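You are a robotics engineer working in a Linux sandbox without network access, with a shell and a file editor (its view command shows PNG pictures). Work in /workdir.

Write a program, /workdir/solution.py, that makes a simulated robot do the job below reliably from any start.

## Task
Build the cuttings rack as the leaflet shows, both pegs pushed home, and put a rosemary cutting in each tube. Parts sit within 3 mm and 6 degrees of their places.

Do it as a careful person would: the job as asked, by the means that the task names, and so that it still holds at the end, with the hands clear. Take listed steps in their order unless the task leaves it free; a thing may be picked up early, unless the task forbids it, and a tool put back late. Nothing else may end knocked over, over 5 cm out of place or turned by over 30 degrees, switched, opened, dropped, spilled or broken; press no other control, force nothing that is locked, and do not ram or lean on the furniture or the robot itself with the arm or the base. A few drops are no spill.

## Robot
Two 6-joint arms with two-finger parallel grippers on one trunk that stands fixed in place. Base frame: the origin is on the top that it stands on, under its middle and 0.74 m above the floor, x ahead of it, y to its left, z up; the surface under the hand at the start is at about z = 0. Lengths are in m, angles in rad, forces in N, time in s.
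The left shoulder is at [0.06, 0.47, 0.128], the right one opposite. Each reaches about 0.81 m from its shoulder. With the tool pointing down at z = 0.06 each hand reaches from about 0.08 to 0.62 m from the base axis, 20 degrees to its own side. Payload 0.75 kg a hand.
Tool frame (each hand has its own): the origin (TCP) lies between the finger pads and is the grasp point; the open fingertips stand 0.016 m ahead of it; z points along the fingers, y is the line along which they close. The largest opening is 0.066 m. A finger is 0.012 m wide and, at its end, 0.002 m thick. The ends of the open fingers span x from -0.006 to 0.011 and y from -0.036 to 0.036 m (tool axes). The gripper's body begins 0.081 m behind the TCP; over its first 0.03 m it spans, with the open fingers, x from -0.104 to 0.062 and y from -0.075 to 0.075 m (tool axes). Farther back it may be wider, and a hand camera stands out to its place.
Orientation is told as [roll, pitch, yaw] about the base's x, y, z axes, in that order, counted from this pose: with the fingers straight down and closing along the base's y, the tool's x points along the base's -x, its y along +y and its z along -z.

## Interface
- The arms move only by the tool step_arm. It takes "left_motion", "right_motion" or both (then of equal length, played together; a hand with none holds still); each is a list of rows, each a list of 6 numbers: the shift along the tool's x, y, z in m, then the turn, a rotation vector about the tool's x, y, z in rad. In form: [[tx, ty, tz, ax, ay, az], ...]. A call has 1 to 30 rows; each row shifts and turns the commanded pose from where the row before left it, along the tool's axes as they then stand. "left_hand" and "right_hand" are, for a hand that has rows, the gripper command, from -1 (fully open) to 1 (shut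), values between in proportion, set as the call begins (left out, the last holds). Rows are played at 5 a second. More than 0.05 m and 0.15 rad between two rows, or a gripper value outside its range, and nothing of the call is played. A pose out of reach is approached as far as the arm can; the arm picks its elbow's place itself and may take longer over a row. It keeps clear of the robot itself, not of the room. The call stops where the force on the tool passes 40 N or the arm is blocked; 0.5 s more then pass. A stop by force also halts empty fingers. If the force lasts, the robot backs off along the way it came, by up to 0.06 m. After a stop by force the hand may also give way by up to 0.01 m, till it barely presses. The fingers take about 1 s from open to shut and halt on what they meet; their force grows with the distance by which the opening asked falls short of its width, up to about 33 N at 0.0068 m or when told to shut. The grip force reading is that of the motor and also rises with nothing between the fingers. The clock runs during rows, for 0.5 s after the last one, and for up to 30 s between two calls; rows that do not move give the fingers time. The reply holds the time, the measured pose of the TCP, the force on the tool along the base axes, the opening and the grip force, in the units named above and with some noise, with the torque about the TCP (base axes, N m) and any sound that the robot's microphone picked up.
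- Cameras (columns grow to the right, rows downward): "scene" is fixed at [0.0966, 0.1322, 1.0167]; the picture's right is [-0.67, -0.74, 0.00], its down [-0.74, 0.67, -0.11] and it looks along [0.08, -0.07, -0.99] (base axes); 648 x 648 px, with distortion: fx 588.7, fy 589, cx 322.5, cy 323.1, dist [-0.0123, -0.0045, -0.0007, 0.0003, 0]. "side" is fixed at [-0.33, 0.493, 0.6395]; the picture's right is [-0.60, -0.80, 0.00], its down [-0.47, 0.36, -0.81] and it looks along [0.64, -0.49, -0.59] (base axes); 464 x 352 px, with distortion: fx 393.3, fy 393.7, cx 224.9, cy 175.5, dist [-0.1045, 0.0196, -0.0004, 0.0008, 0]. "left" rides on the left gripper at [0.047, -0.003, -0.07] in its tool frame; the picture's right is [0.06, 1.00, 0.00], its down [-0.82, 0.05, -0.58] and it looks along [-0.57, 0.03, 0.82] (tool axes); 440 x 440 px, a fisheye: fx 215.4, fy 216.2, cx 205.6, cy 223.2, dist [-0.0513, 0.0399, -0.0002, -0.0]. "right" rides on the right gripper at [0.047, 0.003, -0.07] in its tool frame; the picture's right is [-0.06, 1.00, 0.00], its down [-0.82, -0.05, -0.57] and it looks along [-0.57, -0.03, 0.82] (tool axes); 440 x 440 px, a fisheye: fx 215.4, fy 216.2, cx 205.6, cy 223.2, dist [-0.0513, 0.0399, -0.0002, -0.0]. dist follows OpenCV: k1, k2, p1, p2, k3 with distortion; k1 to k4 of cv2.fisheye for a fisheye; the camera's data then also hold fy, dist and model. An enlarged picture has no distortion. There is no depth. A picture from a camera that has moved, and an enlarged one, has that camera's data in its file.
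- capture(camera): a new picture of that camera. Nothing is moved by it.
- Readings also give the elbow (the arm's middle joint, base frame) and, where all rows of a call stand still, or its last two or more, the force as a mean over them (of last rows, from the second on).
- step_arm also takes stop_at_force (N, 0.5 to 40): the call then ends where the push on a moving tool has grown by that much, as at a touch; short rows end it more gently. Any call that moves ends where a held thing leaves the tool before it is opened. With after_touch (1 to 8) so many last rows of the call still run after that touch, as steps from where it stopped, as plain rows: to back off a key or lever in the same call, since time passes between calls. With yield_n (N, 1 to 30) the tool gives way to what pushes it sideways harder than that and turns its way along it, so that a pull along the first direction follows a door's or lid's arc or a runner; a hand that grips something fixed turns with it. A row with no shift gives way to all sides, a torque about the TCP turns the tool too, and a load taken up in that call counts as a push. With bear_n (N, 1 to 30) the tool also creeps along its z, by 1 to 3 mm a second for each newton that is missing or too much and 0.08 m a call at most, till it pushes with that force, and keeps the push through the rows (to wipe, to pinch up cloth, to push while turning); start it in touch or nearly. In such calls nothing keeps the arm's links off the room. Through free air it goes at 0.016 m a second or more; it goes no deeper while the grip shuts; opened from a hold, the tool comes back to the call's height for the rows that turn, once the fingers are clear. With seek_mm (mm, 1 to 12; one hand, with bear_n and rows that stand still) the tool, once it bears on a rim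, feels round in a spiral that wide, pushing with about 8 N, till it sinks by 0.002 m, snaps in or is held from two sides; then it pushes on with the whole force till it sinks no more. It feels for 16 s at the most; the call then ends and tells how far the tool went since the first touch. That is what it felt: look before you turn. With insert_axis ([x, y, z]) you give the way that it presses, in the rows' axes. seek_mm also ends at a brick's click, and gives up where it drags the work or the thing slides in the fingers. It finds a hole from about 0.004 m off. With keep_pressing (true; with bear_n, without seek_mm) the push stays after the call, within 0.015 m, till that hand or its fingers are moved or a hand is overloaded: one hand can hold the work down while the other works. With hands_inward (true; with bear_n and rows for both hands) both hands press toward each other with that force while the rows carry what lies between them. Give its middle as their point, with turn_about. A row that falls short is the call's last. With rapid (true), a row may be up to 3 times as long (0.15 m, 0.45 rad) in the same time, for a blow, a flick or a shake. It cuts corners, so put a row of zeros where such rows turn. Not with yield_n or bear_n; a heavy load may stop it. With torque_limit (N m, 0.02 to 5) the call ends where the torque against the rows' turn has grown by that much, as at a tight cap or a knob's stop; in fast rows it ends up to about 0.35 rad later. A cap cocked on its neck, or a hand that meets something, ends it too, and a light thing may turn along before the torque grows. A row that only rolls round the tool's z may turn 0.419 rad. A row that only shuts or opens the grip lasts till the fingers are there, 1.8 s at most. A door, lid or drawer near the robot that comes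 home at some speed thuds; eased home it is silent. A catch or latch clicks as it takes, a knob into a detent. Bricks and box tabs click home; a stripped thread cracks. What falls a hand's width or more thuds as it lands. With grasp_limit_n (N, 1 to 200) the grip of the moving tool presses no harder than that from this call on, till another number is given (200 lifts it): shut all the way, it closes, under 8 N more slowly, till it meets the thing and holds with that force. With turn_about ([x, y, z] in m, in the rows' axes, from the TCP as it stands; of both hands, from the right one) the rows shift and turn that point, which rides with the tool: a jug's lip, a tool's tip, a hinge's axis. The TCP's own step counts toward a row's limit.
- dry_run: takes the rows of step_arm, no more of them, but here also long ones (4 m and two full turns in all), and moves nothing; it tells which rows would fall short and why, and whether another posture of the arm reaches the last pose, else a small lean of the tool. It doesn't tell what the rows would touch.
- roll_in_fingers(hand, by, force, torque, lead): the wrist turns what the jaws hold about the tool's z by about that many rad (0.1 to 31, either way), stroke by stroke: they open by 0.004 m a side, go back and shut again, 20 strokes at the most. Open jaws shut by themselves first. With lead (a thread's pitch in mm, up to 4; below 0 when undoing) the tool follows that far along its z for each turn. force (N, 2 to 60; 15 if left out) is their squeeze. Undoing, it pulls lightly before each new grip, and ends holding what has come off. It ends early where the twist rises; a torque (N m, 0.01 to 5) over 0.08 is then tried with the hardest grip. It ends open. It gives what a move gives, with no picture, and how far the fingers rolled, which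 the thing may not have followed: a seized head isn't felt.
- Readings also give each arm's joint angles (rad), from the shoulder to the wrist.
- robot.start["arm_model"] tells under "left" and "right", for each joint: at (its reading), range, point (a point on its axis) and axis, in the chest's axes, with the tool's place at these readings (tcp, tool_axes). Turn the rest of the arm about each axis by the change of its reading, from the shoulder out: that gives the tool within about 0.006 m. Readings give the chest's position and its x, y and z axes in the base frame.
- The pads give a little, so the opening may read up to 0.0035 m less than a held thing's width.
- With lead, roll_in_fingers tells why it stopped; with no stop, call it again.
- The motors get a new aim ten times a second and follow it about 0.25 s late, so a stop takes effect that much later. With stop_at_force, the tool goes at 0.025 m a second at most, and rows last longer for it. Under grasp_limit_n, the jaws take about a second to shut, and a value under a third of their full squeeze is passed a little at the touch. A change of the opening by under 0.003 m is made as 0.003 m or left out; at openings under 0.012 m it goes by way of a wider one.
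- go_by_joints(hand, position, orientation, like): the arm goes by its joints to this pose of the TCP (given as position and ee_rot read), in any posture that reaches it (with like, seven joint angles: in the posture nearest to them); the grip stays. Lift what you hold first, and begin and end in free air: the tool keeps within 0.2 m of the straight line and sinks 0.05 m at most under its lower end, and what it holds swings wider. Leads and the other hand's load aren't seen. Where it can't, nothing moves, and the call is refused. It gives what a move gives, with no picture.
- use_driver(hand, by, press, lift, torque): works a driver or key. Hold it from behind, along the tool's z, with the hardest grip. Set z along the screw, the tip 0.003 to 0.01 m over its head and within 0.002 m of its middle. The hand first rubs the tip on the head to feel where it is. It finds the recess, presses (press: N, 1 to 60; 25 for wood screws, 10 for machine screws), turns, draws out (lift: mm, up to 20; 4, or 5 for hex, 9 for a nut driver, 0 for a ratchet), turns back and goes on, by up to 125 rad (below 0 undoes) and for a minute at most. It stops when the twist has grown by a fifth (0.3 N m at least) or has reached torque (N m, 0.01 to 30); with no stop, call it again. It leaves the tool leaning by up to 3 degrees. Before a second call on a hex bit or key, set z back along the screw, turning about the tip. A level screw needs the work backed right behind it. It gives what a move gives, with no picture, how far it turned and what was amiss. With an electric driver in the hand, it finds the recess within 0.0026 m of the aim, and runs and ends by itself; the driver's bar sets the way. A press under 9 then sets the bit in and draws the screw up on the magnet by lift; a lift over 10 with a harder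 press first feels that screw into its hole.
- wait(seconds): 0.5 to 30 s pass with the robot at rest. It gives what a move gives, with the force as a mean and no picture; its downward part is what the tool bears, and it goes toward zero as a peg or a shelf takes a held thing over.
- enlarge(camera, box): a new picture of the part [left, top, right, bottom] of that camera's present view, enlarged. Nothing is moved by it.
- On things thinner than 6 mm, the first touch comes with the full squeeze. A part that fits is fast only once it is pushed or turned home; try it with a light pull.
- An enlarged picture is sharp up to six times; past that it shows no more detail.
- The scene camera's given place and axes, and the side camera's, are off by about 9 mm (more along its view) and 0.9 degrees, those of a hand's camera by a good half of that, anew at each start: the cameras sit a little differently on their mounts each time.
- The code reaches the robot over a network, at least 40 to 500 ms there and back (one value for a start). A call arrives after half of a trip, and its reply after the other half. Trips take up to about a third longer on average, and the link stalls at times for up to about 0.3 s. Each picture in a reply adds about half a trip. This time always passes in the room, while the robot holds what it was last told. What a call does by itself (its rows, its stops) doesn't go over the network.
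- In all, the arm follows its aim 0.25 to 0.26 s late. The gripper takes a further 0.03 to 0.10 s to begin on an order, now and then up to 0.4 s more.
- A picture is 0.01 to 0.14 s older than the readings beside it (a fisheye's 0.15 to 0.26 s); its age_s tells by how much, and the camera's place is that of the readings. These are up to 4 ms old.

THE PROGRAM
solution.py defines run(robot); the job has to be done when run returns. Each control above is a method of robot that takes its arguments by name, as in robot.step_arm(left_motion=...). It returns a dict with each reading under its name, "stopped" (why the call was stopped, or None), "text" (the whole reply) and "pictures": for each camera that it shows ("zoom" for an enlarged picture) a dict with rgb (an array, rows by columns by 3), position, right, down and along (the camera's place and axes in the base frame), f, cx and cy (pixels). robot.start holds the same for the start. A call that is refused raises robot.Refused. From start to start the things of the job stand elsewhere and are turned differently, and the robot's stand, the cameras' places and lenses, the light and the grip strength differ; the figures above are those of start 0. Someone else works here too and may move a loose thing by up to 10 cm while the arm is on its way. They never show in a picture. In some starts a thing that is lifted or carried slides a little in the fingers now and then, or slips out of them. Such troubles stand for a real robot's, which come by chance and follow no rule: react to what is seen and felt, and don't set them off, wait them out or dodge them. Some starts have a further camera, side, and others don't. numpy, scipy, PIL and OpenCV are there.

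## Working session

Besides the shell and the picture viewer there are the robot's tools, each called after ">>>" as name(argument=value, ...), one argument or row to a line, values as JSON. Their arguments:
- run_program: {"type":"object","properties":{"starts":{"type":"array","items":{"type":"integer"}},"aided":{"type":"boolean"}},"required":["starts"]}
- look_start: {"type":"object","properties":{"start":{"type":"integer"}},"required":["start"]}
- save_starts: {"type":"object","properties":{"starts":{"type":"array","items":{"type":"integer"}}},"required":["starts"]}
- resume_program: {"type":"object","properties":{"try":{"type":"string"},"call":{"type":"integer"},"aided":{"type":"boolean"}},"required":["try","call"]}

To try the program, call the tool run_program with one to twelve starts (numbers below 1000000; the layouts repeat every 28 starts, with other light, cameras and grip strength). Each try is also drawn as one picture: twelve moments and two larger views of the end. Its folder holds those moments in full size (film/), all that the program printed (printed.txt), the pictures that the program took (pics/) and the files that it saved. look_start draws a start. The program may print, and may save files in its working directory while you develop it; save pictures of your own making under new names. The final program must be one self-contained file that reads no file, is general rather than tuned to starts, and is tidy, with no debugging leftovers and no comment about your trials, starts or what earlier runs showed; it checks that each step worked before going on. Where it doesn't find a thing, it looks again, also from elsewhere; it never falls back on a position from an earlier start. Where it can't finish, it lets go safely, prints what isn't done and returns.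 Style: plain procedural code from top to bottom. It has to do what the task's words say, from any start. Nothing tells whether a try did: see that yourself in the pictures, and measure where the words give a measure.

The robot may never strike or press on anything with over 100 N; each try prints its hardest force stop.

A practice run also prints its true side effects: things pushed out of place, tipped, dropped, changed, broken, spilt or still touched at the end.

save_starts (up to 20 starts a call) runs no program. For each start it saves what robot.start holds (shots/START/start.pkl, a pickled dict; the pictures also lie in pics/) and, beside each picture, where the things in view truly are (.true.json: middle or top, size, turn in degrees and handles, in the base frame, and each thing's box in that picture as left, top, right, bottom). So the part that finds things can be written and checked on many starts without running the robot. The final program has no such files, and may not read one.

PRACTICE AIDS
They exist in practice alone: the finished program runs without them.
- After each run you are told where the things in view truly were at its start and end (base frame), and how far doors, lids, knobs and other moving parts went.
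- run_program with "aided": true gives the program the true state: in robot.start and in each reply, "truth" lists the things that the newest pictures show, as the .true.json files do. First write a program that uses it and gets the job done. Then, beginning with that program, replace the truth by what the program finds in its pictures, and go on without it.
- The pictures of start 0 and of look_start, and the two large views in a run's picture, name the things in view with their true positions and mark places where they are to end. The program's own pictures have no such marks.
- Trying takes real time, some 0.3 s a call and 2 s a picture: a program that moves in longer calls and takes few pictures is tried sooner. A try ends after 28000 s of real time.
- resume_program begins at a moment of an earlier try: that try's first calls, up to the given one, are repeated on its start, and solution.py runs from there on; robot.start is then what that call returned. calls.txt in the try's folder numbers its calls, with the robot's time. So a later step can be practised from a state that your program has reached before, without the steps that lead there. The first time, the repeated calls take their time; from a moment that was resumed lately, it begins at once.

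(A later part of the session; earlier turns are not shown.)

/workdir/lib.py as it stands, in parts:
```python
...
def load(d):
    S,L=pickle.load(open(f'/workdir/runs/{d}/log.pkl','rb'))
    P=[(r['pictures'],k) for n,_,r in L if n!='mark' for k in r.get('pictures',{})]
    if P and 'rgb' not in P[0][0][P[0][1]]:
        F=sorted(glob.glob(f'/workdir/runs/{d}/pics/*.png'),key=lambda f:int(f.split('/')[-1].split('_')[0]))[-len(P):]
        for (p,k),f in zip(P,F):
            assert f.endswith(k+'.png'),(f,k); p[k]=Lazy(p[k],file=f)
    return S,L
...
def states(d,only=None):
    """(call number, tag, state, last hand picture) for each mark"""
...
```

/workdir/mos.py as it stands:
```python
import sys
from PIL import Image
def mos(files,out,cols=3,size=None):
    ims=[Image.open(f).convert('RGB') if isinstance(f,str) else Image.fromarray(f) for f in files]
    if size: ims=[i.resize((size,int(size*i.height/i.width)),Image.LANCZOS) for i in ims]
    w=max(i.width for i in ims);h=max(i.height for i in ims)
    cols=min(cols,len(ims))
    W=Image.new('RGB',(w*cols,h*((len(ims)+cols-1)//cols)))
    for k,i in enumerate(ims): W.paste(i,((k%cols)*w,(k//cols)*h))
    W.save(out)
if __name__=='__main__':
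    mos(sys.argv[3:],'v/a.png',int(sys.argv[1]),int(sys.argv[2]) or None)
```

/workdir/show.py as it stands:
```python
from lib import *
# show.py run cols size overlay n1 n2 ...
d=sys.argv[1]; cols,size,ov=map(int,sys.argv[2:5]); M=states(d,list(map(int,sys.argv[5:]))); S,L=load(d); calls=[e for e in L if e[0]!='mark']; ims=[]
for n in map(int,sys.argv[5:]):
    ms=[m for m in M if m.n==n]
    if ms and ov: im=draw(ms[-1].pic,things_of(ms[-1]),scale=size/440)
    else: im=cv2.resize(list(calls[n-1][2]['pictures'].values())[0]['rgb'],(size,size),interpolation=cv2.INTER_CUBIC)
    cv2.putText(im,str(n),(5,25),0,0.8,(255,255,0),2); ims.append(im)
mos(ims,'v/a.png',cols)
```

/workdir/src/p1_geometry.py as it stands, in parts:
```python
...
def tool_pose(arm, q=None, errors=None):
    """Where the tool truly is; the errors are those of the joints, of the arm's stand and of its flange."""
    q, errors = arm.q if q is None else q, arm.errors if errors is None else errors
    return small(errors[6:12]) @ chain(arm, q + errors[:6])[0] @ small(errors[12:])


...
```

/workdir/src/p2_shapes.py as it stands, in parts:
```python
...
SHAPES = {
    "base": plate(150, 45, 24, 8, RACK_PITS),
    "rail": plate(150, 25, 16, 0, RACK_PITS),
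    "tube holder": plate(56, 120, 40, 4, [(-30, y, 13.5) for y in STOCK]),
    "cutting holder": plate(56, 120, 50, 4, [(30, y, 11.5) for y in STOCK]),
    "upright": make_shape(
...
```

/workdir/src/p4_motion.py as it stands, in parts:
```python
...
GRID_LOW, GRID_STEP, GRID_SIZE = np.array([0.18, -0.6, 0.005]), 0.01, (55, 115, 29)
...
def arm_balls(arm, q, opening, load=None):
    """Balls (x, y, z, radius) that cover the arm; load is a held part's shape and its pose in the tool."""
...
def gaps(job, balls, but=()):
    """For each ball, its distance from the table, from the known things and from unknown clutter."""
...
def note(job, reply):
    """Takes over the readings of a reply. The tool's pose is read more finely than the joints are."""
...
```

>>> run_program(
  starts=[2,3,8,9,11,18],
  aided=true,
)

```text
start 2: the program ran to its end; ended at 1532 s after 638 calls; force stops 0; side effects: none; picture: runs/019_start2/film.png
truly, at the start (base frame, m): slate base middle [0.262, 0.131, 0.012], turned -73.0 degrees; oak rail middle [0.401, 0.088, 0.008], turned -93.0 degrees; oak upright middle [0.376, 0.315, 0.081], turned -90.0 degrees; walnut peg middle [0.261, 0.324, 0.05], turned -80.0 degrees; clear tube middle [0.226, 0.375, 0.067], turned -90.0 degrees; clear tube middle [0.286, 0.375, 0.067], turned -90.0 degrees; clear tube middle [0.346, 0.375, 0.067], turned -90.0 degrees; clear tube middle [0.406, 0.375, 0.067], turned -90.0 degrees; oak upright middle [0.376, -0.115, 0.091], turned -90.0 degrees; walnut peg middle [0.296, -0.126, 0.06], turned -79.0 degrees; corked cutting middle [0.065, -0.24, 0.015], turned 157.0 degrees; corked cutting middle [0.26, -0.303, 0.014], turned -178.0 degrees; corked cutting middle [0.485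, -0.208, 0.015], turned -170.0 degrees; corked cutting middle [0.149, -0.198, 0.015], turned 122.0 degrees; rack leaflet middle [0.611, 0.07, 0.133], turned -89.0 degrees; water tank middle [0.399, -0.305, 0.05], turned -90.0 degrees
truly, at the end (base frame, m): slate base middle [0.262, 0.131, 0.012], turned -73.0 degrees; oak rail middle [0.263, 0.131, 0.092], turned -74.0 degrees; oak upright middle [0.227, 0.251, 0.065], turned -74.0 degrees; walnut peg middle [0.214, 0.247, 0.104], turned -74.0 degrees; clear tube middle [0.24, 0.206, 0.071], turned -117.0 degrees; clear tube middle [0.254, 0.157, 0.071], turned -119.0 degrees; clear tube middle [0.27, 0.106, 0.071], turned -134.0 degrees; clear tube middle [0.285, 0.056, 0.071], turned -164.0 degrees; oak upright middle [0.298, 0.011, 0.065], turned -74.0 degrees; walnut peg middle [0.285, 0.007, 0.104], turned -73.0 degrees; corked cutting middle [0.24, 0.206, 0.138], turned 132.0 degrees; corked cutting middle [0.26, -0.303, 0.014], turned -178.0 degrees; corked cutting middle [0.485, -0.208, 0.015], turned -170.0 degrees; corked cutting middle [0.149, -0.198, 0.015], turned 122.0 degrees; waterer base middle [0.309, -0.65, 0.022], turned -90.0 degrees; pipe cross middle [0.284, -0.415, 0.021], turned -90.0 degrees
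Setback: the cutting is not where it was
Setback: the cutting is not where it was
Setback: the cutting is not where it was
Setback: the cutting is not where it was
Setback: the cutting is not where it was
Setback: the cutting is not where it was
Setback: the cutting is not where it was
Setback: the cutting is not where it was
Not done: cutting, cutting, cutting.
t 1531.2 1819

start 3: the program ran to its end; ended at 1744 s after 837 calls; force stops 0; side effects: none; picture: runs/019_start3/film.png
truly, at the start (base frame, m): slate base middle [0.256, 0.05, 0.012], turned -90.0 degrees; oak rail middle [0.377, 0.053, 0.008], turned -102.0 degrees; oak upright middle [0.376, 0.265, 0.081], turned -90.0 degrees; walnut peg middle [0.281, 0.265, 0.05], turned 112.0 degrees; clear tube middle [0.226, 0.325, 0.067], turned -90.0 degrees; clear tube middle [0.286, 0.325, 0.067], turned -90.0 degrees; clear tube middle [0.346, 0.325, 0.067], turned -90.0 degrees; clear tube middle [0.406, 0.325, 0.067], turned -90.0 degrees; oak upright middle [0.376, -0.165, 0.091], turned -90.0 degrees; walnut peg middle [0.292, -0.173, 0.06], turned -105.0 degrees; corked cutting middle [0.32, -0.306, 0.015], turned -117.0 degrees; corked cutting middle [0.136, -0.104, 0.015], turned -11.0 degrees; corked cutting middle [0.503, -0.219, 0.015], turned -175.0 degrees; corked cutting middle [0.211, -0.31, 0.015], turned 99.0 degrees; rack leaflet middle [0.58, 0.108, 0.133], turned -97.0 degrees; water tank middle [0.399, -0.355, 0.05], turned -90.0 degrees
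truly, at the end (base frame, m): slate base middle [0.256, 0.05, 0.012], turned -90.0 degrees; oak rail middle [0.257, 0.05, 0.092], turned -90.0 degrees; oak upright middle [0.256, 0.175, 0.065], turned -90.0 degrees; walnut peg middle [0.243, 0.175, 0.104], turned -90.0 degrees; clear tube middle [0.256, 0.128, 0.071], turned -61.0 degrees; clear tube middle [0.256, 0.076, 0.071], turned -120.0 degrees; clear tube middle [0.255, -0.029, 0.071], turned -135.0 degrees; clear tube middle [0.256, 0.025, 0.071], turned -135.0 degrees; oak upright middle [0.256, -0.075, 0.065], turned -90.0 degrees; walnut peg middle [0.243, -0.075, 0.104], turned -90.0 degrees; corked cutting middle [0.392, -0.039, 0.014], turned -80.0 degrees; corked cutting middle [0.255, 0.025, 0.138], turned -141.0 degrees; corked cutting middle [0.255, 0.076, 0.138], turned 130.0 degrees; corked cutting middle [0.255, 0.128, 0.138], turned -151.0 degrees; waterer base middle [0.309, -0.7, 0.022], turned -90.0 degrees; pipe cross middle [0.284, -0.465, 0.021], turned -90.0 degrees
Setback: a tube does not sit in its place
Setback: a tube does not sit in its place
Setback: the right arm cannot follow a straight line there
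Setback: a cutting does not sit in its place
Setback: the tube cannot be set in from this grip
Setback: the fingers did not close on the tube
Setback: a tube does not sit in its place
Setback: the fingers did not close on the tube
Not done: tube, tube, tube, tube, cutting.
t 1744.0 2103

start 8: the program ran to its end; ended at 1623 s after 879 calls; force stops 1, the hardest at 57 N; side effects: none; picture: runs/019_start8/film.png
truly, at the start (base frame, m): slate base middle [0.228, 0.037, 0.012], turned -89.0 degrees; oak rail middle [0.321, 0.073, 0.008], turned -91.0 degrees; oak upright middle [0.326, 0.265, 0.081], turned -90.0 degrees; walnut peg middle [0.205, 0.275, 0.05], turned -94.0 degrees; clear tube middle [0.176, 0.325, 0.067], turned -90.0 degrees; clear tube middle [0.236, 0.325, 0.067], turned -90.0 degrees; clear tube middle [0.296, 0.325, 0.067], turned -90.0 degrees; clear tube middle [0.356, 0.325, 0.067], turned -90.0 degrees; oak upright middle [0.326, -0.165, 0.091], turned -90.0 degrees; walnut peg middle [0.202, -0.183, 0.06], turned -90.0 degrees; corked cutting middle [0.121, -0.222, 0.015], turned 23.0 degrees; corked cutting middle [0.462, -0.235, 0.015], turned 156.0 degrees; corked cutting middle [0.015, -0.27, 0.015], turned 78.0 degrees; corked cutting middle [0.254, -0.318, 0.015], turned 68.0 degrees; tank strainer middle [0.384, -0.445, 0.016], turned -90.0 degrees; tank lid middle [0.389, -0.535, 0.015], turned -90.0 degrees
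truly, at the end (base frame, m): slate base middle [0.229, 0.037, 0.012], turned -89.0 degrees; oak rail middle [0.229, 0.037, 0.092], turned -89.0 degrees; oak upright middle [0.226, 0.162, 0.065], turned -89.0 degrees; walnut peg middle [0.213, 0.162, 0.104], turned -89.0 degrees; clear tube middle [0.227, 0.116, 0.071], turned -105.0 degrees; clear tube middle [0.228, 0.064, 0.071], turned -123.0 degrees; clear tube middle [0.23, -0.041, 0.071], turned -134.0 degrees; clear tube middle [0.23, 0.012, 0.071], turned -134.0 degrees; oak upright middle [0.231, -0.088, 0.065], turned -89.0 degrees; walnut peg middle [0.218, -0.088, 0.104], turned -89.0 degrees; corked cutting middle [0.227, 0.064, 0.138], turned 87.0 degrees; corked cutting middle [0.23, 0.012, 0.138], turned -147.0 degrees; corked cutting middle [0.227, 0.116, 0.138], turned -147.0 degrees; corked cutting middle [0.2, -0.293, 0.014], turned 67.0 degrees; waterer base middle [0.259, -0.7, 0.022], turned -90.0 degrees; pipe cross middle [0.234, -0.465, 0.021], turned -90.0 degrees
Setback: the left arm was stopped: stopped in row 4 (left hand): the force on the tool passed its limit at 57 N (the readings are from after the stop); the commanded pose is now the measured one
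Setback: the right arm was stopped: stopped in row 30 (right hand): the arm was blocked; the commanded pose is now the measured one
Setback: a tube does not sit in its place
Setback: the right arm was stopped: stopped in row 13 (right hand): the arm was blocked; the commanded pose is now the measured one
Setback: the cutting is not where it was
Setback: a tube does not sit in its place
Setback: a tube does not sit in its place
Setback: the tube is not where it was
Not done: tube, tube, cutting.
t 1622.6 2161

start 9: the program ran to its end; ended at 1634 s after 724 calls; force stops 3, the hardest at 52 N; side effects: none; picture: runs/019_start9/film.png
truly, at the start (base frame, m): slate base middle [0.196, 0.008, 0.012], turned 58.0 degrees; oak rail middle [0.391, 0.014, 0.008], turned -92.0 degrees; oak upright middle [0.376, 0.215, 0.081], turned -90.0 degrees; walnut peg middle [0.245, 0.222, 0.05], turned -88.0 degrees; clear tube middle [0.226, 0.275, 0.067], turned -90.0 degrees; clear tube middle [0.286, 0.275, 0.067], turned -90.0 degrees; clear tube middle [0.346, 0.275, 0.067], turned -90.0 degrees; clear tube middle [0.406, 0.275, 0.067], turned -90.0 degrees; oak upright middle [0.376, -0.215, 0.091], turned -90.0 degrees; walnut peg middle [0.261, -0.22, 0.06], turned 94.0 degrees; corked cutting middle [0.489, -0.252, 0.015], turned -115.0 degrees; corked cutting middle [0.238, -0.413, 0.014], turned -174.0 degrees; corked cutting middle [0.16, -0.191, 0.015], turned -83.0 degrees; corked cutting middle [0.153, -0.246, 0.015], turned 57.0 degrees; rack leaflet middle [0.581, 0.033, 0.133], turned -93.0 degrees; water tank middle [0.399, -0.405, 0.05], turned -90.0 degrees
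truly, at the end (base frame, m): slate base middle [0.196, 0.008, 0.012], turned 58.0 degrees; oak rail middle [0.196, 0.008, 0.092], turned -122.0 degrees; oak upright middle [0.262, 0.114, 0.065], turned -122.0 degrees; walnut peg middle [0.274, 0.107, 0.104], turned 58.0 degrees; clear tube middle [0.237, 0.074, 0.071], turned -113.0 degrees; clear tube middle [0.183, -0.014, 0.071], turned -121.0 degrees; clear tube middle [0.21, 0.031, 0.071], turned -137.0 degrees; clear tube middle [0.154, -0.057, 0.071], turned -137.0 degrees; oak upright middle [0.13, -0.098, 0.065], turned 58.0 degrees; walnut peg middle [0.141, -0.105, 0.104], turned 58.0 degrees; corked cutting middle [0.489, -0.252, 0.015], turned -115.0 degrees; corked cutting middle [0.238, -0.413, 0.014], turned -174.0 degrees; corked cutting middle [0.237, 0.075, 0.144], turned -142.0 degrees; corked cutting middle [0.359, -0.047, 0.014], turned -33.0 degrees; pipe cross middle [0.284, -0.515, 0.021], turned -90.0 degrees; waterer base middle [0.309, -0.75, 0.022], turned -90.0 degrees
Setback: the left arm was stopped: stopped in row 5 (left hand): the force on the tool passed its limit at 51 N (the readings are from after the stop); the commanded pose is now the measured one
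Setback: the left arm was stopped: stopped in row 6 (left hand): the force on the tool passed its limit at 48 N (the readings are from after the stop); the commanded pose is now the measured one
Setback: the left arm was stopped: stopped in row 5 (left hand): the force on the tool passed its limit at 52 N (the readings are from after the stop); the commanded pose is now the measured one
Setback: a cutting does not sit in its place
Setback: the rack is not where it was
Setback: a tube does not sit in its place
Setback: the cutting is not where it was
Setback: the fingers did not close on the tube
Not done: tube, cutting, cutting, cutting, cutting.
t 1633.2 2131

start 11: the program ran to its end; ended at 349 s after 152 calls; force stops 0; side effects: none; picture: runs/019_start11/film.png
truly, at the start (base frame, m): slate base middle [0.201, 0.036, 0.012], turned -89.0 degrees; oak rail middle [0.391, 0.007, 0.008], turned -90.0 degrees; oak upright middle [0.376, 0.215, 0.081], turned -90.0 degrees; walnut peg middle [0.248, 0.226, 0.05], turned -93.0 degrees; clear tube middle [0.226, 0.275, 0.067], turned -90.0 degrees; clear tube middle [0.286, 0.275, 0.067], turned -90.0 degrees; clear tube middle [0.346, 0.275, 0.067], turned -90.0 degrees; clear tube middle [0.406, 0.275, 0.067], turned -90.0 degrees; oak upright middle [0.376, -0.215, 0.091], turned -90.0 degrees; walnut peg middle [0.261, -0.228, 0.06], turned -87.0 degrees; corked cutting middle [0.074, -0.178, 0.015], turned 63.0 degrees; corked cutting middle [0.296, -0.169, 0.015], turned -102.0 degrees; corked cutting middle [0.209, -0.356, 0.015], turned -70.0 degrees; corked cutting middle [0.439, -0.107, 0.014], turned 179.0 degrees; rack leaflet middle [0.553, 0.01, 0.133], turned -90.0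 degrees; water tank middle [0.399, -0.405, 0.05], turned -90.0 degrees
truly, at the end (base frame, m): slate base middle [0.201, 0.036, 0.012], turned -89.0 degrees; oak rail middle [0.391, 0.007, 0.008], turned -90.0 degrees; oak upright middle [0.376, 0.215, 0.081], turned -90.0 degrees; walnut peg middle [0.248, 0.226, 0.05], turned -93.0 degrees; clear tube middle [0.226, 0.275, 0.067], turned -90.0 degrees; clear tube middle [0.286, 0.275, 0.067], turned -90.0 degrees; clear tube middle [0.346, 0.275, 0.067], turned -90.0 degrees; clear tube middle [0.406, 0.275, 0.067], turned -90.0 degrees; oak upright middle [0.2, 0.16, 0.065], turned -90.0 degrees; walnut peg middle [0.261, -0.228, 0.06], turned -87.0 degrees; corked cutting middle [0.074, -0.178, 0.015], turned 63.0 degrees; corked cutting middle [0.296, -0.169, 0.015], turned -102.0 degrees; corked cutting middle [0.209, -0.356, 0.015], turned -70.0 degrees; corked cutting middle [0.439, -0.107, 0.014], turned 179.0 degrees; pipe cross middle [0.284, -0.515, 0.021], turned -90.0 degrees; waterer base middle [0.309, -0.75, 0.022], turned -90.0 degrees
Setback: no upright can be gripped where it is
Setback: no upright can be gripped where it is
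Setback: no upright can be gripped where it is
Setback: no upright can be gripped where it is
Setback: no upright can be gripped where it is
Setback: no upright can be gripped where it is
Setback: no upright can be gripped where it is
Setback: no upright can be gripped where it is
Not done: upright, rail, peg, peg, tube, tube, tube, tube, cutting, cutting, cutting, cutting.
t 349.2 411

start 18: the program ran to its end; ended at 1647 s after 845 calls; force stops 7, the hardest at 68 N; side effects: none; picture: runs/019_start18/film.png
truly, at the start (base frame, m): slate base middle [0.214, 0.038, 0.012], turned -93.0 degrees; oak rail middle [0.376, 0.066, 0.008], turned -95.0 degrees; oak upright middle [0.326, 0.265, 0.081], turned -90.0 degrees; walnut peg middle [0.221, 0.273, 0.05], turned -97.0 degrees; clear tube middle [0.176, 0.325, 0.067], turned -90.0 degrees; clear tube middle [0.236, 0.325, 0.067], turned -90.0 degrees; clear tube middle [0.296, 0.325, 0.067], turned -90.0 degrees; clear tube middle [0.356, 0.325, 0.067], turned -90.0 degrees; oak upright middle [0.326, -0.165, 0.091], turned -90.0 degrees; walnut peg middle [0.236, -0.183, 0.06], turned -92.0 degrees; corked cutting middle [0.091, 0.083, 0.015], turned 125.0 degrees; corked cutting middle [0.241, -0.275, 0.014], turned 67.0 degrees; corked cutting middle [0.065, -0.108, 0.015], turned 13.0 degrees; corked cutting middle [0.517, -0.199, 0.015], turned 179.0 degrees; tank strainer middle [0.384, -0.445, 0.016], turned -90.0 degrees; tank lid middle [0.389, -0.535, 0.015], turned -90.0 degrees
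truly, at the end (base frame, m): slate base middle [0.214, 0.038, 0.012], turned -93.0 degrees; oak rail middle [0.215, 0.039, 0.092], turned -93.0 degrees; oak upright middle [0.221, 0.163, 0.065], turned -93.0 degrees; walnut peg middle [0.195, -0.085, 0.104], turned -93.0 degrees; clear tube middle [0.218, 0.116, 0.071], turned -108.0 degrees; clear tube middle [0.216, 0.064, 0.071], turned -121.0 degrees; clear tube middle [0.214, 0.013, 0.071], turned -138.0 degrees; clear tube middle [0.211, -0.039, 0.071], turned -137.0 degrees; oak upright middle [0.208, -0.086, 0.065], turned -93.0 degrees; walnut peg middle [0.207, 0.164, 0.104], turned -92.0 degrees; corked cutting middle [0.218, 0.116, 0.138], turned 85.0 degrees; corked cutting middle [0.241, -0.275, 0.014], turned 67.0 degrees; corked cutting middle [0.216, 0.064, 0.138], turned -138.0 degrees; corked cutting middle [0.213, 0.013, 0.138], turned -140.0 degrees; waterer base middle [0.259, -0.7, 0.022], turned -90.0 degrees; pipe cross middle [0.234, -0.465, 0.021], turned -90.0 degrees
Setback: the right arm was stopped: stopped in row 5 (right hand): the force on the tool passed its limit at 48 N (the readings are from after the stop); the commanded pose is now the measured one
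Setback: the right arm was stopped: stopped in row 4 (right hand): the force on the tool passed its limit at 55 N (the readings are from after the stop); the commanded pose is now the measured one
Setback: the right arm was stopped: stopped in row 5 (right hand): the force on the tool passed its limit at 47 N (the readings are from after the stop); the commanded pose is now the measured one
Setback: the right arm was stopped: stopped in row 4 (right hand): the force on the tool passed its limit at 62 N (the readings are from after the stop); the commanded pose is now the measured one
Setback: the right arm was stopped: stopped in row 27 (right hand): the force on the tool passed its limit at 40 N (the readings are from after the stop); the commanded pose is now the measured one
Setback: the right arm was stopped: stopped in row 25 (right hand): the force on the tool passed its limit at 68 N (the readings are from after the stop); the commanded pose is now the measured one
Setback: the right arm was stopped: stopped in row 4 (right hand): the force on the tool passed its limit at 48 N (the readings are from after the stop); the commanded pose is now the measured one
Setback: a tube does not sit in its place
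Not done: tube, cutting.
t 1646.5 2096
```

```bash
cd /workdir; for s in 8 9 18; do echo == $s; grep -B4 'setback.*stopped' runs/019_start$s/debug.txt | cut -c1-150; done | head -90
```

```text
== 8
156 t289 seat rail [0.85, 0.81, 0.44, 0.28] [ 0.03  0.01 -0.13] [ 0.07 -0.14  0.03]
156 t289 plan peg left 2.72 90.00 None
159 t297 look peg 0.80 [0.43 1.21 0.21] [-0.23  0.25  0.07]
162 t300 look peg 0.73 [-0.1  -0.29 -0.15] [-0.06 -0.2   0.17]
165 t305 setback the left arm was stopped: stopped in row 4 (left hand): the force on the tool passed its limit at 57 N (the readings are from after t
--
530 t857 grip cutting [0.71, 0.69] 62 [ 0.01 -0.02  0.01] [-0.01 -0.19 -0.02]
535 t864 rack 0.68 497 [ 0.17  0.43  0.28  0.03  0.   -0.01]
535 t864 seat cutting [0.66, 0.41, 0.26] [-0.93 -0.54 -0.06] [ 0.07 -0.02  0.  ]
535 t864 plan cutting right 8.39 60.00 None
537 t882 setback the right arm was stopped: stopped in row 30 (right hand): the arm was blocked; the commanded pose is now the measured one
--
631 t1077 grip tube [0.72, 0.59] 101 [ 0.02 -0.   -0.06] [-0.1   0.39  0.  ]
636 t1083 rack 0.71 388 [-0.17  0.4   0.09  0.01  0.02  0.05]
636 t1083 seat tube [0.71, 0.49, 0.29, 0.35] [-0.57 -1.06  0.18] [-0.12  0.11  0.  ]
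636 t1083 plan cutting right 9.89 60.00 None
639 t1104 setback the right arm was stopped: stopped in row 13 (right hand): the arm was blocked; the commanded pose is now the measured one
== 9
155 t351 seat rail [0.84, 0.79, 0.31, 0.19] [ 0.05  0.05 -0.02] [-0.36 -0.04  0.09]
155 t351 plan peg left 0.89 90.00 None
160 t372 look peg 0.70 [ 0.63 -0.21 -0.09] [-0.32 -0.56  0.11]
163 t376 look peg 0.69 [-0.43 -0.03  0.48] [-0.28 -0.19  0.1 ]
166 t383 setback the left arm was stopped: stopped in row 5 (left hand): the force on the tool passed its limit at 51 N (the readings are from after t
--
183 t428 seat upright [0.61, 0.51, 0.45] [ 0.8  -0.68  0.25] [-0.1  -0.35 -0.35]
183 t428 plan peg left 2.66 90.00 None
187 t442 look peg 0.66 [ 0.41 -1.03 -0.11] [-0.15 -0.15 -0.31]
190 t447 look peg 0.70 [-0.12 -0.24  0.26] [-0.26  0.16  0.28]
193 t453 setback the left arm was stopped: stopped in row 6 (left hand): the force on the tool passed its limit at 48 N (the readings are from after t
--
205 t484 seat rail [0.87, 0.76, 0.4, 0.31] [ 0.75  0.49 -0.71] [-0.09 -0.28 -0.12]
205 t484 plan peg left 3.14 90.00 None
209 t501 look peg 0.68 [ 0.12 -0.11  0.29] [0.02 0.   1.47]
212 t505 look peg 0.61 [ 0.2  -0.14  0.19] [0.01 0.37 0.15]
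215 t512 setback the left arm was stopped: stopped in row 5 (left hand): the force on the tool passed its limit at 52 N (the readings are from after t
== 18
624 t1048 seat cutting [0.53, 0.42, 0.22] [-0.38  0.32  0.07] [ 0.03 -0.    0.  ]
624 t1048 plan cutting None 30.00 None ('right', np.float64(24.993560436300534))
627 t1063 look cutting 0.61 [ 0.39 -1.73 -0.16] [-0.07 -0.17 -2.59]
630 t1068 look cutting 0.59 [ 0.61  0.13 -0.08] [-0.1  -0.23 -0.46]
631 t1070 setback the right arm was stopped: stopped in row 5 (right hand): the force on the tool passed its limit at 48 N (the readings are from afte
--
656 t1127 seat peg [0.72, 0.67, 0.6] [-0.02 -0.43  1.  ] [0.22 0.13 0.09]
656 t1127 plan cutting None 30.00 None ('right', np.float64(22.816021092000568))
660 t1147 look cutting 0.66 [-0.09  0.06 -0.06] [-0.01 -0.03 -0.33]
663 t1152 look cutting 0.54 [-0.05 -0.02 -0.07] [-0.21 -0.46  1.53]
665 t1155 setback the right arm was stopped: stopped in row 4 (right hand): the force on the tool passed its limit at 55 N (the readings are from afte
--
694 t1228 seat tube [0.7, 0.63, 0.48, 0.29] [ 0.13  1.01 -0.53] [0.08 0.51 0.  ]
694 t1228 plan cutting None 30.00 None ('right', np.float64(24.893638930269603))
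698 t1250 look cutting 0.59 [ 0.32 -0.16  0.32] [ 0.11  0.26 -1.15]
701 t1254 look cutting 0.53 [-0.42  0.09  0.15] [-0.04 -0.06  1.34]
703 t1258 setback the right arm was stopped: stopped in row 5 (right hand): the force on the tool passed its limit at 47 N (the readings are from afte
--
714 t1277 seat cutting [0.69, 0.63, 0.32] [0.08 0.18 0.11] [-0.16  0.04 -0.  ]
714 t1277 plan cutting right 28.57 45.00 ('right', np.float64(24.26934313643517))
718 t1299 look cutting 0.56 [ 0.06 -0.4   0.11] [0.08 0.2  0.3 ]
721 t1304 look cutting 0.55 [0.17 0.32 0.15] [-0.08 -0.19 -0.29]
723 t1307 setback the right arm was stopped: stopped in row 4 (right hand): the force on the tool passed its limit at 62 N (the readings are from afte
--
747 t1365 rack 0.67 652 [-0.07  0.54  0.24 -0.01  0.02  0.01]
747 t1365 seat tube [0.72, 0.72, 0.46, 0.29] [-1.   -0.42 -1.05] [0.33 0.08 0.  ]
747 t1365 seat tube [0.8, 0.78, 0.6, 0.39] [ 0.42 -0.3  -0.8 ] [ 0.35 -0.11 -0.  ]
747 t1365 plan cutting right 25.94 45.00 None
750 t1387 setback the right arm was stopped: stopped in row 27 (right hand): the force on the tool passed its limit at 40 N (the readings are from aft
--
773 t1437 seat tube [0.64, 0.65, 0.43, 0.31] [ 0.03 -0.21  7.01] [ 0.07 -0.4   0.  ]
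778 t1453 rack 0.65 618 [ 0.42 -0.42  0.54 -0.03  0.02  0.01]
778 t1453 seat tube [0.74, 0.71, 0.56, 0.37] [ 0.47 -0.4  -0.88] [ 0.3   0.04 -0.  ]
778 t1453 plan cutting right 27.44 45.00 None
780 t1470 setback the right arm was stopped: stopped in row 25 (right hand): the force on the tool passed its limit at 68 N (the readings are from aft
--
795 t1506 seat upright [0.53, 0.43, 0.43] [-1.44  0.03 -0.43] [-0.03  0.71  0.22]
795 t1506 plan cutting right 28.94 45.00 ('right', np.float64(26.481352802895724))
798 t1522 look cutting 0.58 [-0.2  -0.17 -0.  ] [ 0.03  0.07 -1.29]
801 t1526 look cutting 0.54 [ 0.22  0.12 -0.18] [-0.09 -0.18  0.96]
803 t1530 setback the right arm was stopped: stopped in row 4 (right hand): the force on the tool passed its limit at 48 N (the readings are from afte
```

```bash
cd /workdir; python show.py 019_start8 2 440 1 159 162 >/dev/null; cp v/a.png v/b1.png; python show.py 019_start9 2 440 1 160 163; cp v/a.png v/b2.png;  python show.py 019_start18 2 440 1 627 630; python - <<'EOF'
import cv2,numpy as np
cv2.imwrite('v/a.png',np.vstack([cv2.imread(f'v/{n}.png') for n in('b1','b2','a')]))
EOF
cat > q1.py <<'EOF'
from lib import *
d=sys.argv[1]; S,L=load(d); C=[e for e in L if e[0]!='mark']; M=states(d,[])
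for n in map(int,sys.argv[2:]):
    m=[m for m in M if m.n<=n][-1]; name,k,r=C[n-1]
    if 'left_position' not in r: continue
    job=Record(arms=[Record(**a) for a in m.state['arms']],parts=[Record(kind=k_,shape=SHAPES[k_],state=s,pose=T) for k_,s,T in m.state['parts']],clutter=pickle.load(open(f'runs/{d}/job.pkl','rb')).clutter)
    note(job,r); arm=job.arms['right_motion' in k]
    B=arm_balls(arm,arm.q,arm.opening); t,kn,c=gaps(job,B)
    i=np.argmin(np.minimum(t,kn)[B[:,3]>0]); bb=B[B[:,3]>0]
    print(n,arm.name,'q',arm.q,'tcp',tool_pose(arm)[:3,3],'z',tool_pose(arm)[:3,2],'x',tool_pose(arm)[:3,0],'F',r[arm.name+'_force'],'M',r[arm.name+'_wrist_torque'],'open',arm.opening,'\n   gaps finger',t[B[:,3]==0].min().round(4),kn[B[:,3]==0].min().round(4),'body',t[B[:,3]>0].min().round(4),kn[B[:,3]>0].min().round(4),'clutter',c.min().round(4),i,bb[i],r['stopped'] and r['stopped'][:60])
EOF
python q1.py 019_start8 163 164 165 537 639; python q1.py 019_start9 164 165 166 193 215; python q1.py 019_start18 631 665 703 723 750 780 803
```

```text
Traceback (most recent call last):
  File "/workdir/show.py", line 3, in <module>
    d=sys.argv[1]; cols,size,ov=map(int,sys.argv[2:5]); M=states(d,list(map(int,sys.argv[5:]))); S,L=load(d); calls=[e for e in L if e[0]!='mark']; ims=[]
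                                                          ~~~~~~^^^^^^^^^^^^^^^^^^^^^^^^^^^^^^^
  File "/workdir/lib.py", line 62, in states
    out.append(Record(n=n,tag=k,state=r,pic=pic,arm=last and a,truth=truth))
                                                             ^
UnboundLocalError: cannot access local variable 'a' where it is not associated with a value
Traceback (most recent call last):
  File "/workdir/show.py", line 3, in <module>
    d=sys.argv[1]; cols,size,ov=map(int,sys.argv[2:5]); M=states(d,list(map(int,sys.argv[5:]))); S,L=load(d); calls=[e for e in L if e[0]!='mark']; ims=[]
                                                          ~~~~~~^^^^^^^^^^^^^^^^^^^^^^^^^^^^^^^
  File "/workdir/lib.py", line 62, in states
    out.append(Record(n=n,tag=k,state=r,pic=pic,arm=last and a,truth=truth))
                                                             ^
UnboundLocalError: cannot access local variable 'a' where it is not associated with a value
Traceback (most recent call last):
  File "/workdir/show.py", line 3, in <module>
    d=sys.argv[1]; cols,size,ov=map(int,sys.argv[2:5]); M=states(d,list(map(int,sys.argv[5:]))); S,L=load(d); calls=[e for e in L if e[0]!='mark']; ims=[]
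                                                          ~~~~~~^^^^^^^^^^^^^^^^^^^^^^^^^^^^^^^
  File "/workdir/lib.py", line 62, in states
    out.append(Record(n=n,tag=k,state=r,pic=pic,arm=last and a,truth=truth))
                                                             ^
UnboundLocalError: cannot access local variable 'a' where it is not associated with a value
Traceback (most recent call last):
  File "/workdir/q1.py", line 2, in <module>
    d=sys.argv[1]; S,L=load(d); C=[e for e in L if e[0]!='mark']; M=states(d,[])
                                                                    ~~~~~~^^^^^^
  File "/workdir/lib.py", line 62, in states
    out.append(Record(n=n,tag=k,state=r,pic=pic,arm=last and a,truth=truth))
                                                             ^
UnboundLocalError: cannot access local variable 'a' where it is not associated with a value
Traceback (most recent call last):
  File "/workdir/q1.py", line 2, in <module>
    d=sys.argv[1]; S,L=load(d); C=[e for e in L if e[0]!='mark']; M=states(d,[])
                                                                    ~~~~~~^^^^^^
  File "/workdir/lib.py", line 62, in states
    out.append(Record(n=n,tag=k,state=r,pic=pic,arm=last and a,truth=truth))
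                                                             ^
UnboundLocalError: cannot access local variable 'a' where it is not associated with a value
Traceback (most recent call last):
  File "/workdir/q1.py", line 2, in <module>
    d=sys.argv[1]; S,L=load(d); C=[e for e in L if e[0]!='mark']; M=states(d,[])
                                                                    ~~~~~~^^^^^^
  File "/workdir/lib.py", line 62, in states
    out.append(Record(n=n,tag=k,state=r,pic=pic,arm=last and a,truth=truth))
                                                             ^
UnboundLocalError: cannot access local variable 'a' where it is not associated with a value
```

View /workdir/v/a.png

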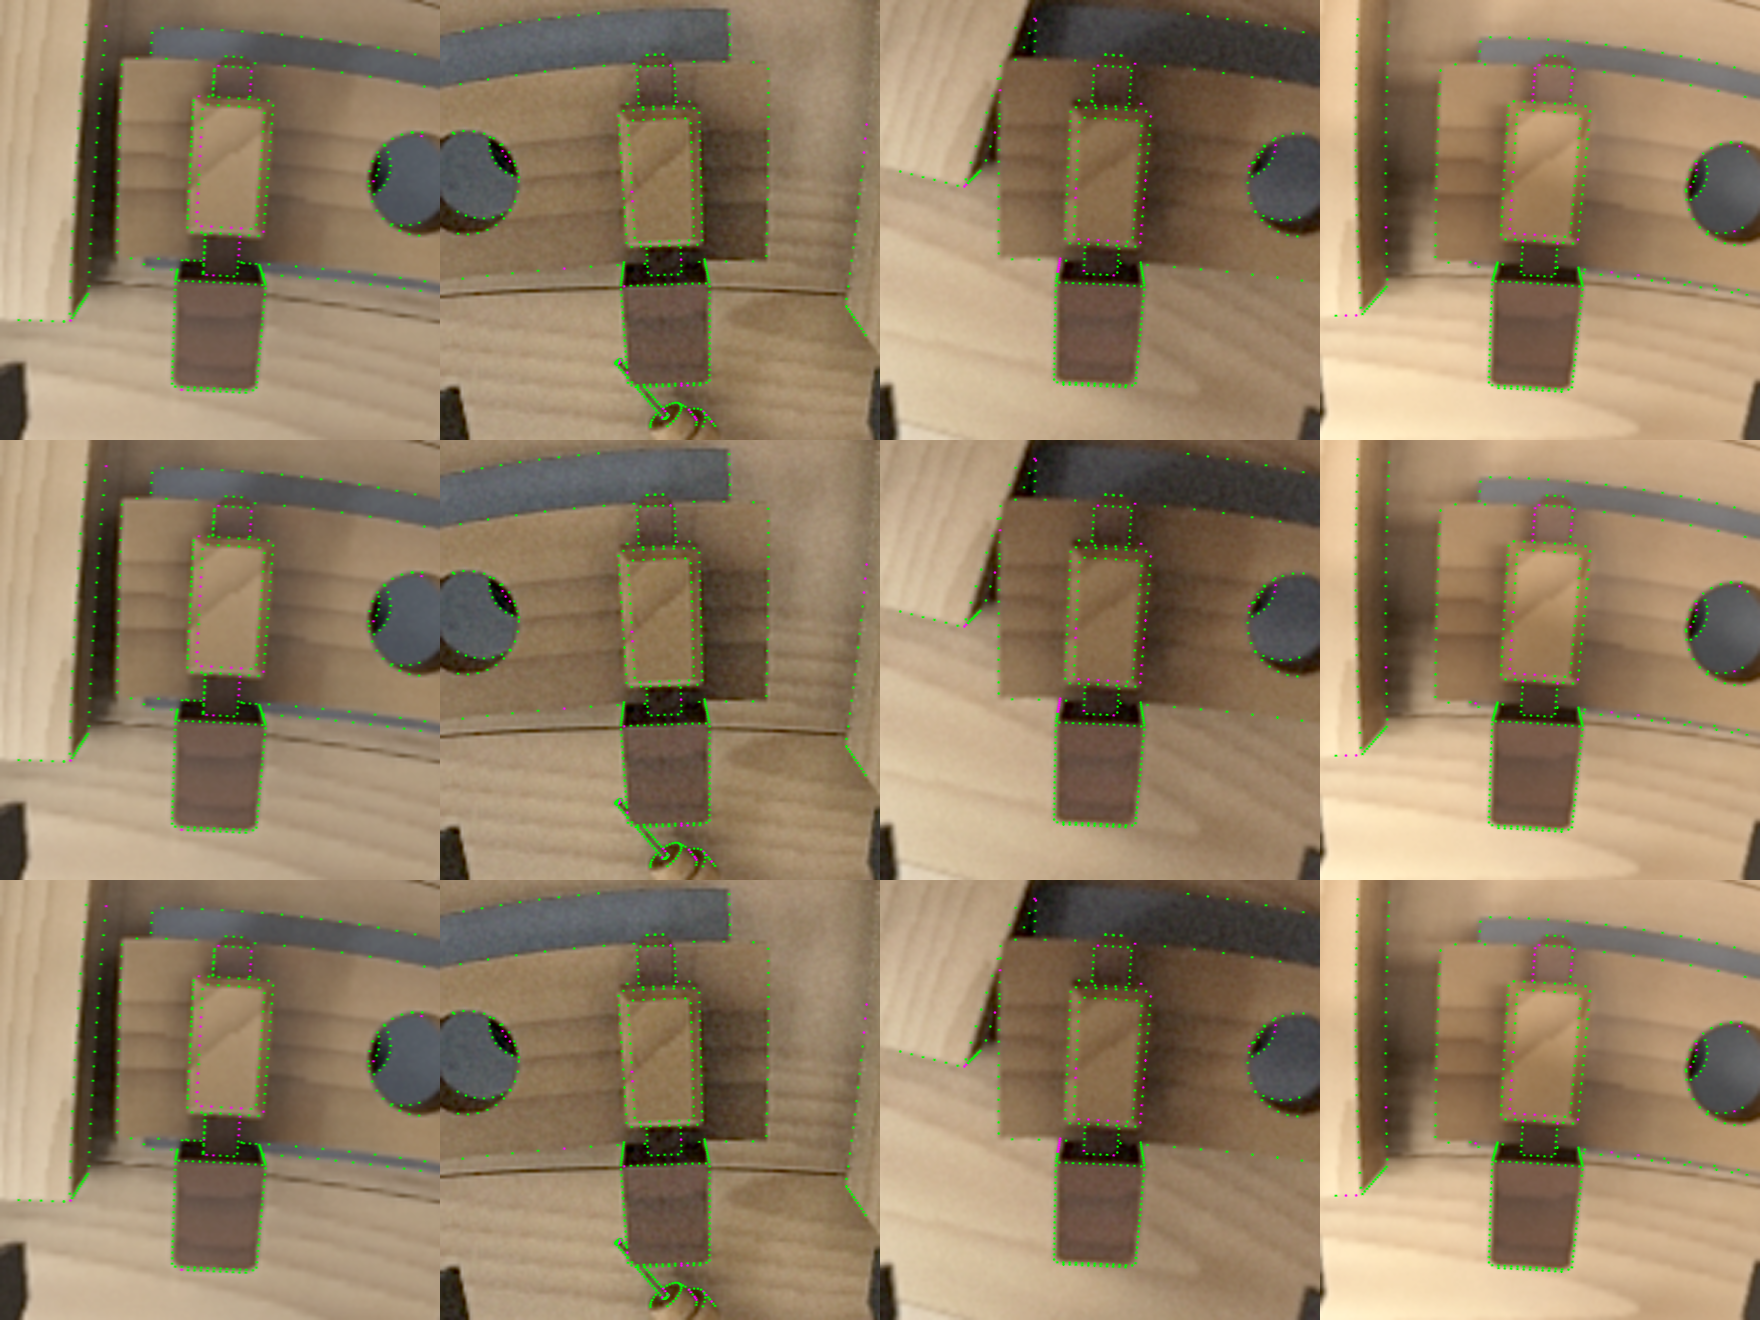

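```bash
cd /workdir; sed -i 's/arm=last and a,/arm=pic and a,/' lib.py; python show.py 019_start8 2 330 1 159 162 >/dev/null; cp v/a.png v/b1.png; python show.py 019_start9 2 330 1 160 163; cp v/a.png v/b2.png;  python show.py 019_start18 2 330 1 627 630; python - <<'EOF'
import cv2,numpy as np
cv2.imwrite('v/a.png',np.vstack([cv2.imread(f'v/{n}.png') for n in('b1','b2','a')]))
EOF
python q1.py 019_start8 164 165 537 639; python q1.py 019_start9 165 166 193 215; python q1.py 019_start18 631 665 703 750 780
```

```text
164 left q [ 0.922 -0.29   2.409  0.107  1.051  0.839] tcp [0.184 0.279 0.076] z [ 0.007 -0.024 -1.   ] x [-0.998  0.059 -0.008] F [-1.6, -2.9, 31.5] M [1.5, 0.11, 0.01] open 0.0255 
   gaps finger 0.0591 -0.0011 body 0.1321 0.0222 clutter 0.0573 22 [0.265 0.277 0.182 0.031] None
165 left q [ 0.93  -0.294  2.411  0.103  1.041  0.851] tcp [0.184 0.277 0.076] z [ 0.017 -0.032 -0.999] x [-0.998  0.057 -0.019] F [-0.9, 0.9, 7.6] M [0.26, -0.09, 0.06] open 0.0262 
   gaps finger 0.0596 -0.0004 body 0.1323 0.0237 clutter 0.0581 22 [0.264 0.276 0.184 0.031] stopped in row 4 (left hand): the force on the tool passed i
537 right q [ 0.66   0.913  0.652 -0.287  2.019  2.66 ] tcp [ 0.478 -0.205  0.092] z [-0.194 -0.453 -0.87 ] x [ 0.371  0.787 -0.493] F [5.4, 5.6, 0.1] M [0.1, -0.07, 0.02] open 0.0661 
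   gaps finger 0.0732 0.03 body 0.1151 0.03 clutter -0.0191 0 [ 0.215 -0.35   0.225  0.035] stopped in row 30 (right hand): the arm was blocked; the com
639 right q [ 0.662  0.936  0.635 -0.279  2.017  2.655] tcp [ 0.479 -0.202  0.084] z [-0.2  -0.45 -0.87] x [ 0.36   0.792 -0.493] F [5.8, 5.5, 0.4] M [0.13, -0.06, 0.02] open 0.0661 
   gaps finger 0.0656 0.03 body 0.1071 0.03 clutter -0.0192 0 [ 0.216 -0.348  0.221  0.035] stopped in row 13 (right hand): the arm was blocked; the com
165 left q [ 1.048 -0.082  2.203 -0.086  0.977 -2.114] tcp [0.211 0.216 0.077] z [ 0.034 -0.031 -0.999] x [0.999 0.039 0.033] F [2.1, -6.0, 23.0] M [1.16, -0.13, 0.11] open 0.0352 
   gaps finger 0.06 0.0021 body 0.1353 0.0242 clutter 0.0987 9 [0.192 0.277 0.172 0.019] None
166 left q [ 1.048 -0.086  2.207 -0.086  0.954 -2.114] tcp [0.213 0.213 0.077] z [ 0.046 -0.051 -0.998] x [0.998 0.04  0.044] F [-0.3, -1.0, 8.2] M [0.45, -0.2, 0.06] open 0.0353 
   gaps finger 0.0601 0.0001 body 0.1363 0.0233 clutter 0.1014 9 [0.193 0.276 0.171 0.019] stopped in row 5 (left hand): the force on the tool passed i
193 left q [ 1.046 -0.09   2.209 -0.077  0.945 -2.116] tcp [0.213 0.212 0.078] z [ 0.046 -0.064 -0.997] x [0.998 0.044 0.044] F [-0.8, -1.0, 6.8] M [0.42, -0.25, 0.05] open 0.0361 
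   gaps finger 0.0606 0.0005 body 0.1369 0.0231 clutter 0.1023 9 [0.192 0.276 0.171 0.019] stopped in row 6 (left hand): the force on the tool passed i
215 left q [ 1.02  -0.063  2.183 -0.071  0.972  1.024] tcp [0.221 0.214 0.076] z [ 0.037 -0.046 -0.998] x [-0.997 -0.071 -0.033] F [0.0, -1.0, 7.2] M [0.35, -0.1, 0.02] open 0.0298 
   gaps finger 0.0593 -0.0013 body 0.1316 0.023 clutter 0.1038 18 [0.199 0.276 0.171 0.019] stopped in row 5 (left hand): the force on the tool passed i
631 right q [0.337 0.045 2.269 0.58  1.091 0.293] tcp [ 0.272 -0.287  0.051] z [-0.296  0.416 -0.86 ] x [-0.876  0.241  0.418] F [-0.2, -0.8, 2.1] M [-0.29, -0.37, 0.05] open 0.033 
   gaps finger 0.0305 0.0097 body 0.0765 0.03 clutter -0.0414 0 [ 0.109 -0.453  0.34   0.035] stopped in row 5 (right hand): the force on the tool passed 
665 right q [0.361 0.063 2.287 0.587 1.083 0.295] tcp [ 0.262 -0.284  0.043] z [-0.327  0.404 -0.854] x [-0.867  0.232  0.442] F [-0.1, -0.8, 7.0] M [-0.67, -0.54, -0.15] open 0.0336 
   gaps finger 0.0226 0.0074 body 0.0659 0.03 clutter -0.0457 0 [ 0.113 -0.45   0.339  0.035] stopped in row 4 (right hand): the force on the tool passed 
703 right q [0.355 0.062 2.291 0.586 1.087 0.315] tcp [ 0.261 -0.285  0.042] z [-0.33   0.404 -0.853] x [-0.856  0.253  0.451] F [-2.7, -0.7, 0.3] M [-0.06, -0.11, -0.05] open 0.0326 
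   gaps finger 0.0229 0.0076 body 0.0649 0.03 clutter -0.0443 0 [ 0.113 -0.451  0.339  0.035] stopped in row 5 (right hand): the force on the tool passed 
750 right q [0.227 0.17  2.004 0.582 1.582 0.226] tcp [ 0.286 -0.299  0.107] z [-0.579  0.443 -0.685] x [-0.747  0.049  0.663] F [0.2, -0.2, 3.8] M [-0.28, -0.16, -0.13] open 0.0653 
   gaps finger 0.0837 0.03 body 0.0941 0.03 clutter -0.0203 0 [ 0.137 -0.452  0.332  0.035] stopped in row 27 (right hand): the force on the tool passed
780 right q [0.213 0.16  1.932 0.617 1.48  0.237] tcp [ 0.328 -0.289  0.116] z [-0.422  0.508 -0.751] x [-0.836  0.103  0.539] F [-2.0, -0.9, -2.4] M [0.04, -0.05, -0.1] open 0.0637 
   gaps finger 0.0893 0.03 body 0.12 0.03 clutter -0.0186 0 [ 0.135 -0.454  0.333  0.035] stopped in row 25 (right hand): the force on the tool passed
```

View /workdir/v/a.png

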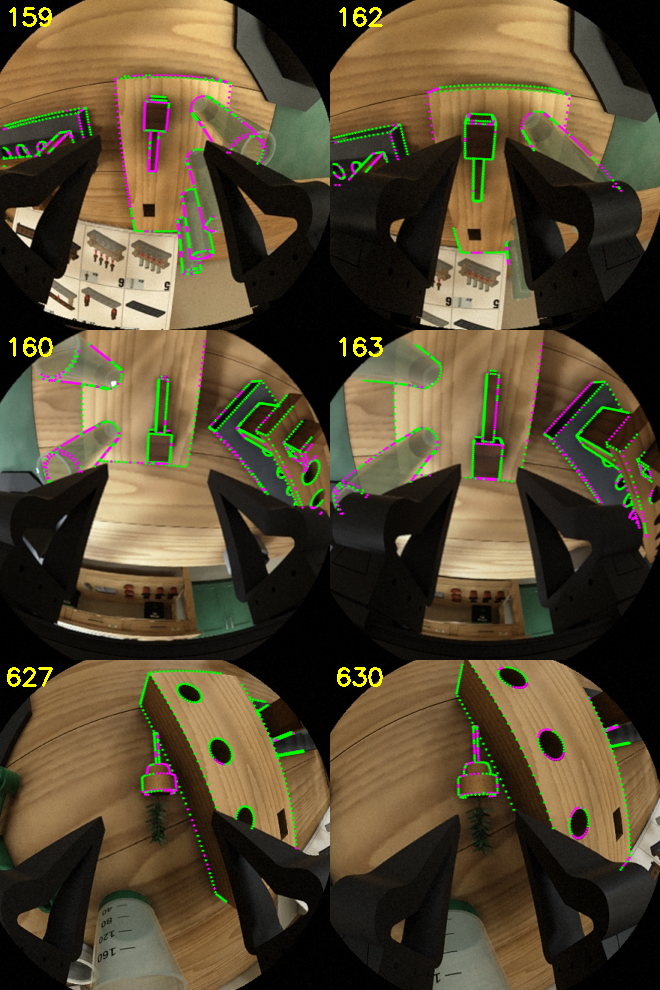

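```bash
cd /workdir; cat > q2.py <<'EOF'
from lib import *
ims=[]
for d in sys.argv[1:]:
    J=pickle.load(open(f'runs/{d}/job.pkl','rb')); H=(J.clutter<0).sum(2)
    im=cv2.applyColorMap((H*8).clip(0,255).astype(np.uint8),cv2.COLORMAP_JET)[...,::-1]; im[H==0]=0
    im=cv2.resize(np.ascontiguousarray(im[::-1,::-1]),None,fx=6,fy=6,interpolation=cv2.INTER_NEAREST)
    px=lambda p:(int((GRID_SIZE[1]-0.5-(p[1]-GRID_LOW[1])/0.01)*6),int((GRID_SIZE[0]-0.5-(p[0]-GRID_LOW[0])/0.01)*6))
    S,L=load(d)
    for t in S['truth']:
        cv2.circle(im,px(t['centre']),3,(255,255,255),-1); cv2.putText(im,t['name'].split()[-1][:4],px(t['centre']),0,0.35,(255,255,255),1)
        if t['name'] in('water tank','rack leaflet'): print(t)
    cv2.putText(im,d,(5,20),0,0.6,(255,255,0),1); ims.append(im)
mos(ims,'v/a.png',2)
EOF
python q2.py 019_start2 019_start3 019_start8 019_start9 019_start11 019_start18 | cut -c1-250 | head -4
```

```text
{'name': 'rack leaflet', 'centre': [0.611, 0.07, 0.133], 'size': [0.42, 0.193, 0.265], 'yaw': -89.0, 'tilt': 0, 'foot_top_z': [0.0, 0.265]}
{'name': 'water tank', 'centre': [0.399, -0.305, 0.05], 'size': [0.059, 0.059, 0.1], 'yaw': -90.0, 'tilt': 0, 'foot_top_z': [0.0, 0.1]}
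{'name': 'rack leaflet', 'centre': [0.58, 0.108, 0.133], 'size': [0.42, 0.193, 0.265], 'yaw': -97.0, 'tilt': 0, 'foot_top_z': [0.0, 0.265]}
{'name': 'water tank', 'centre': [0.399, -0.355, 0.05], 'size': [0.059, 0.059, 0.1], 'yaw': -90.0, 'tilt': 0, 'foot_top_z': [0.0, 0.1]}
```

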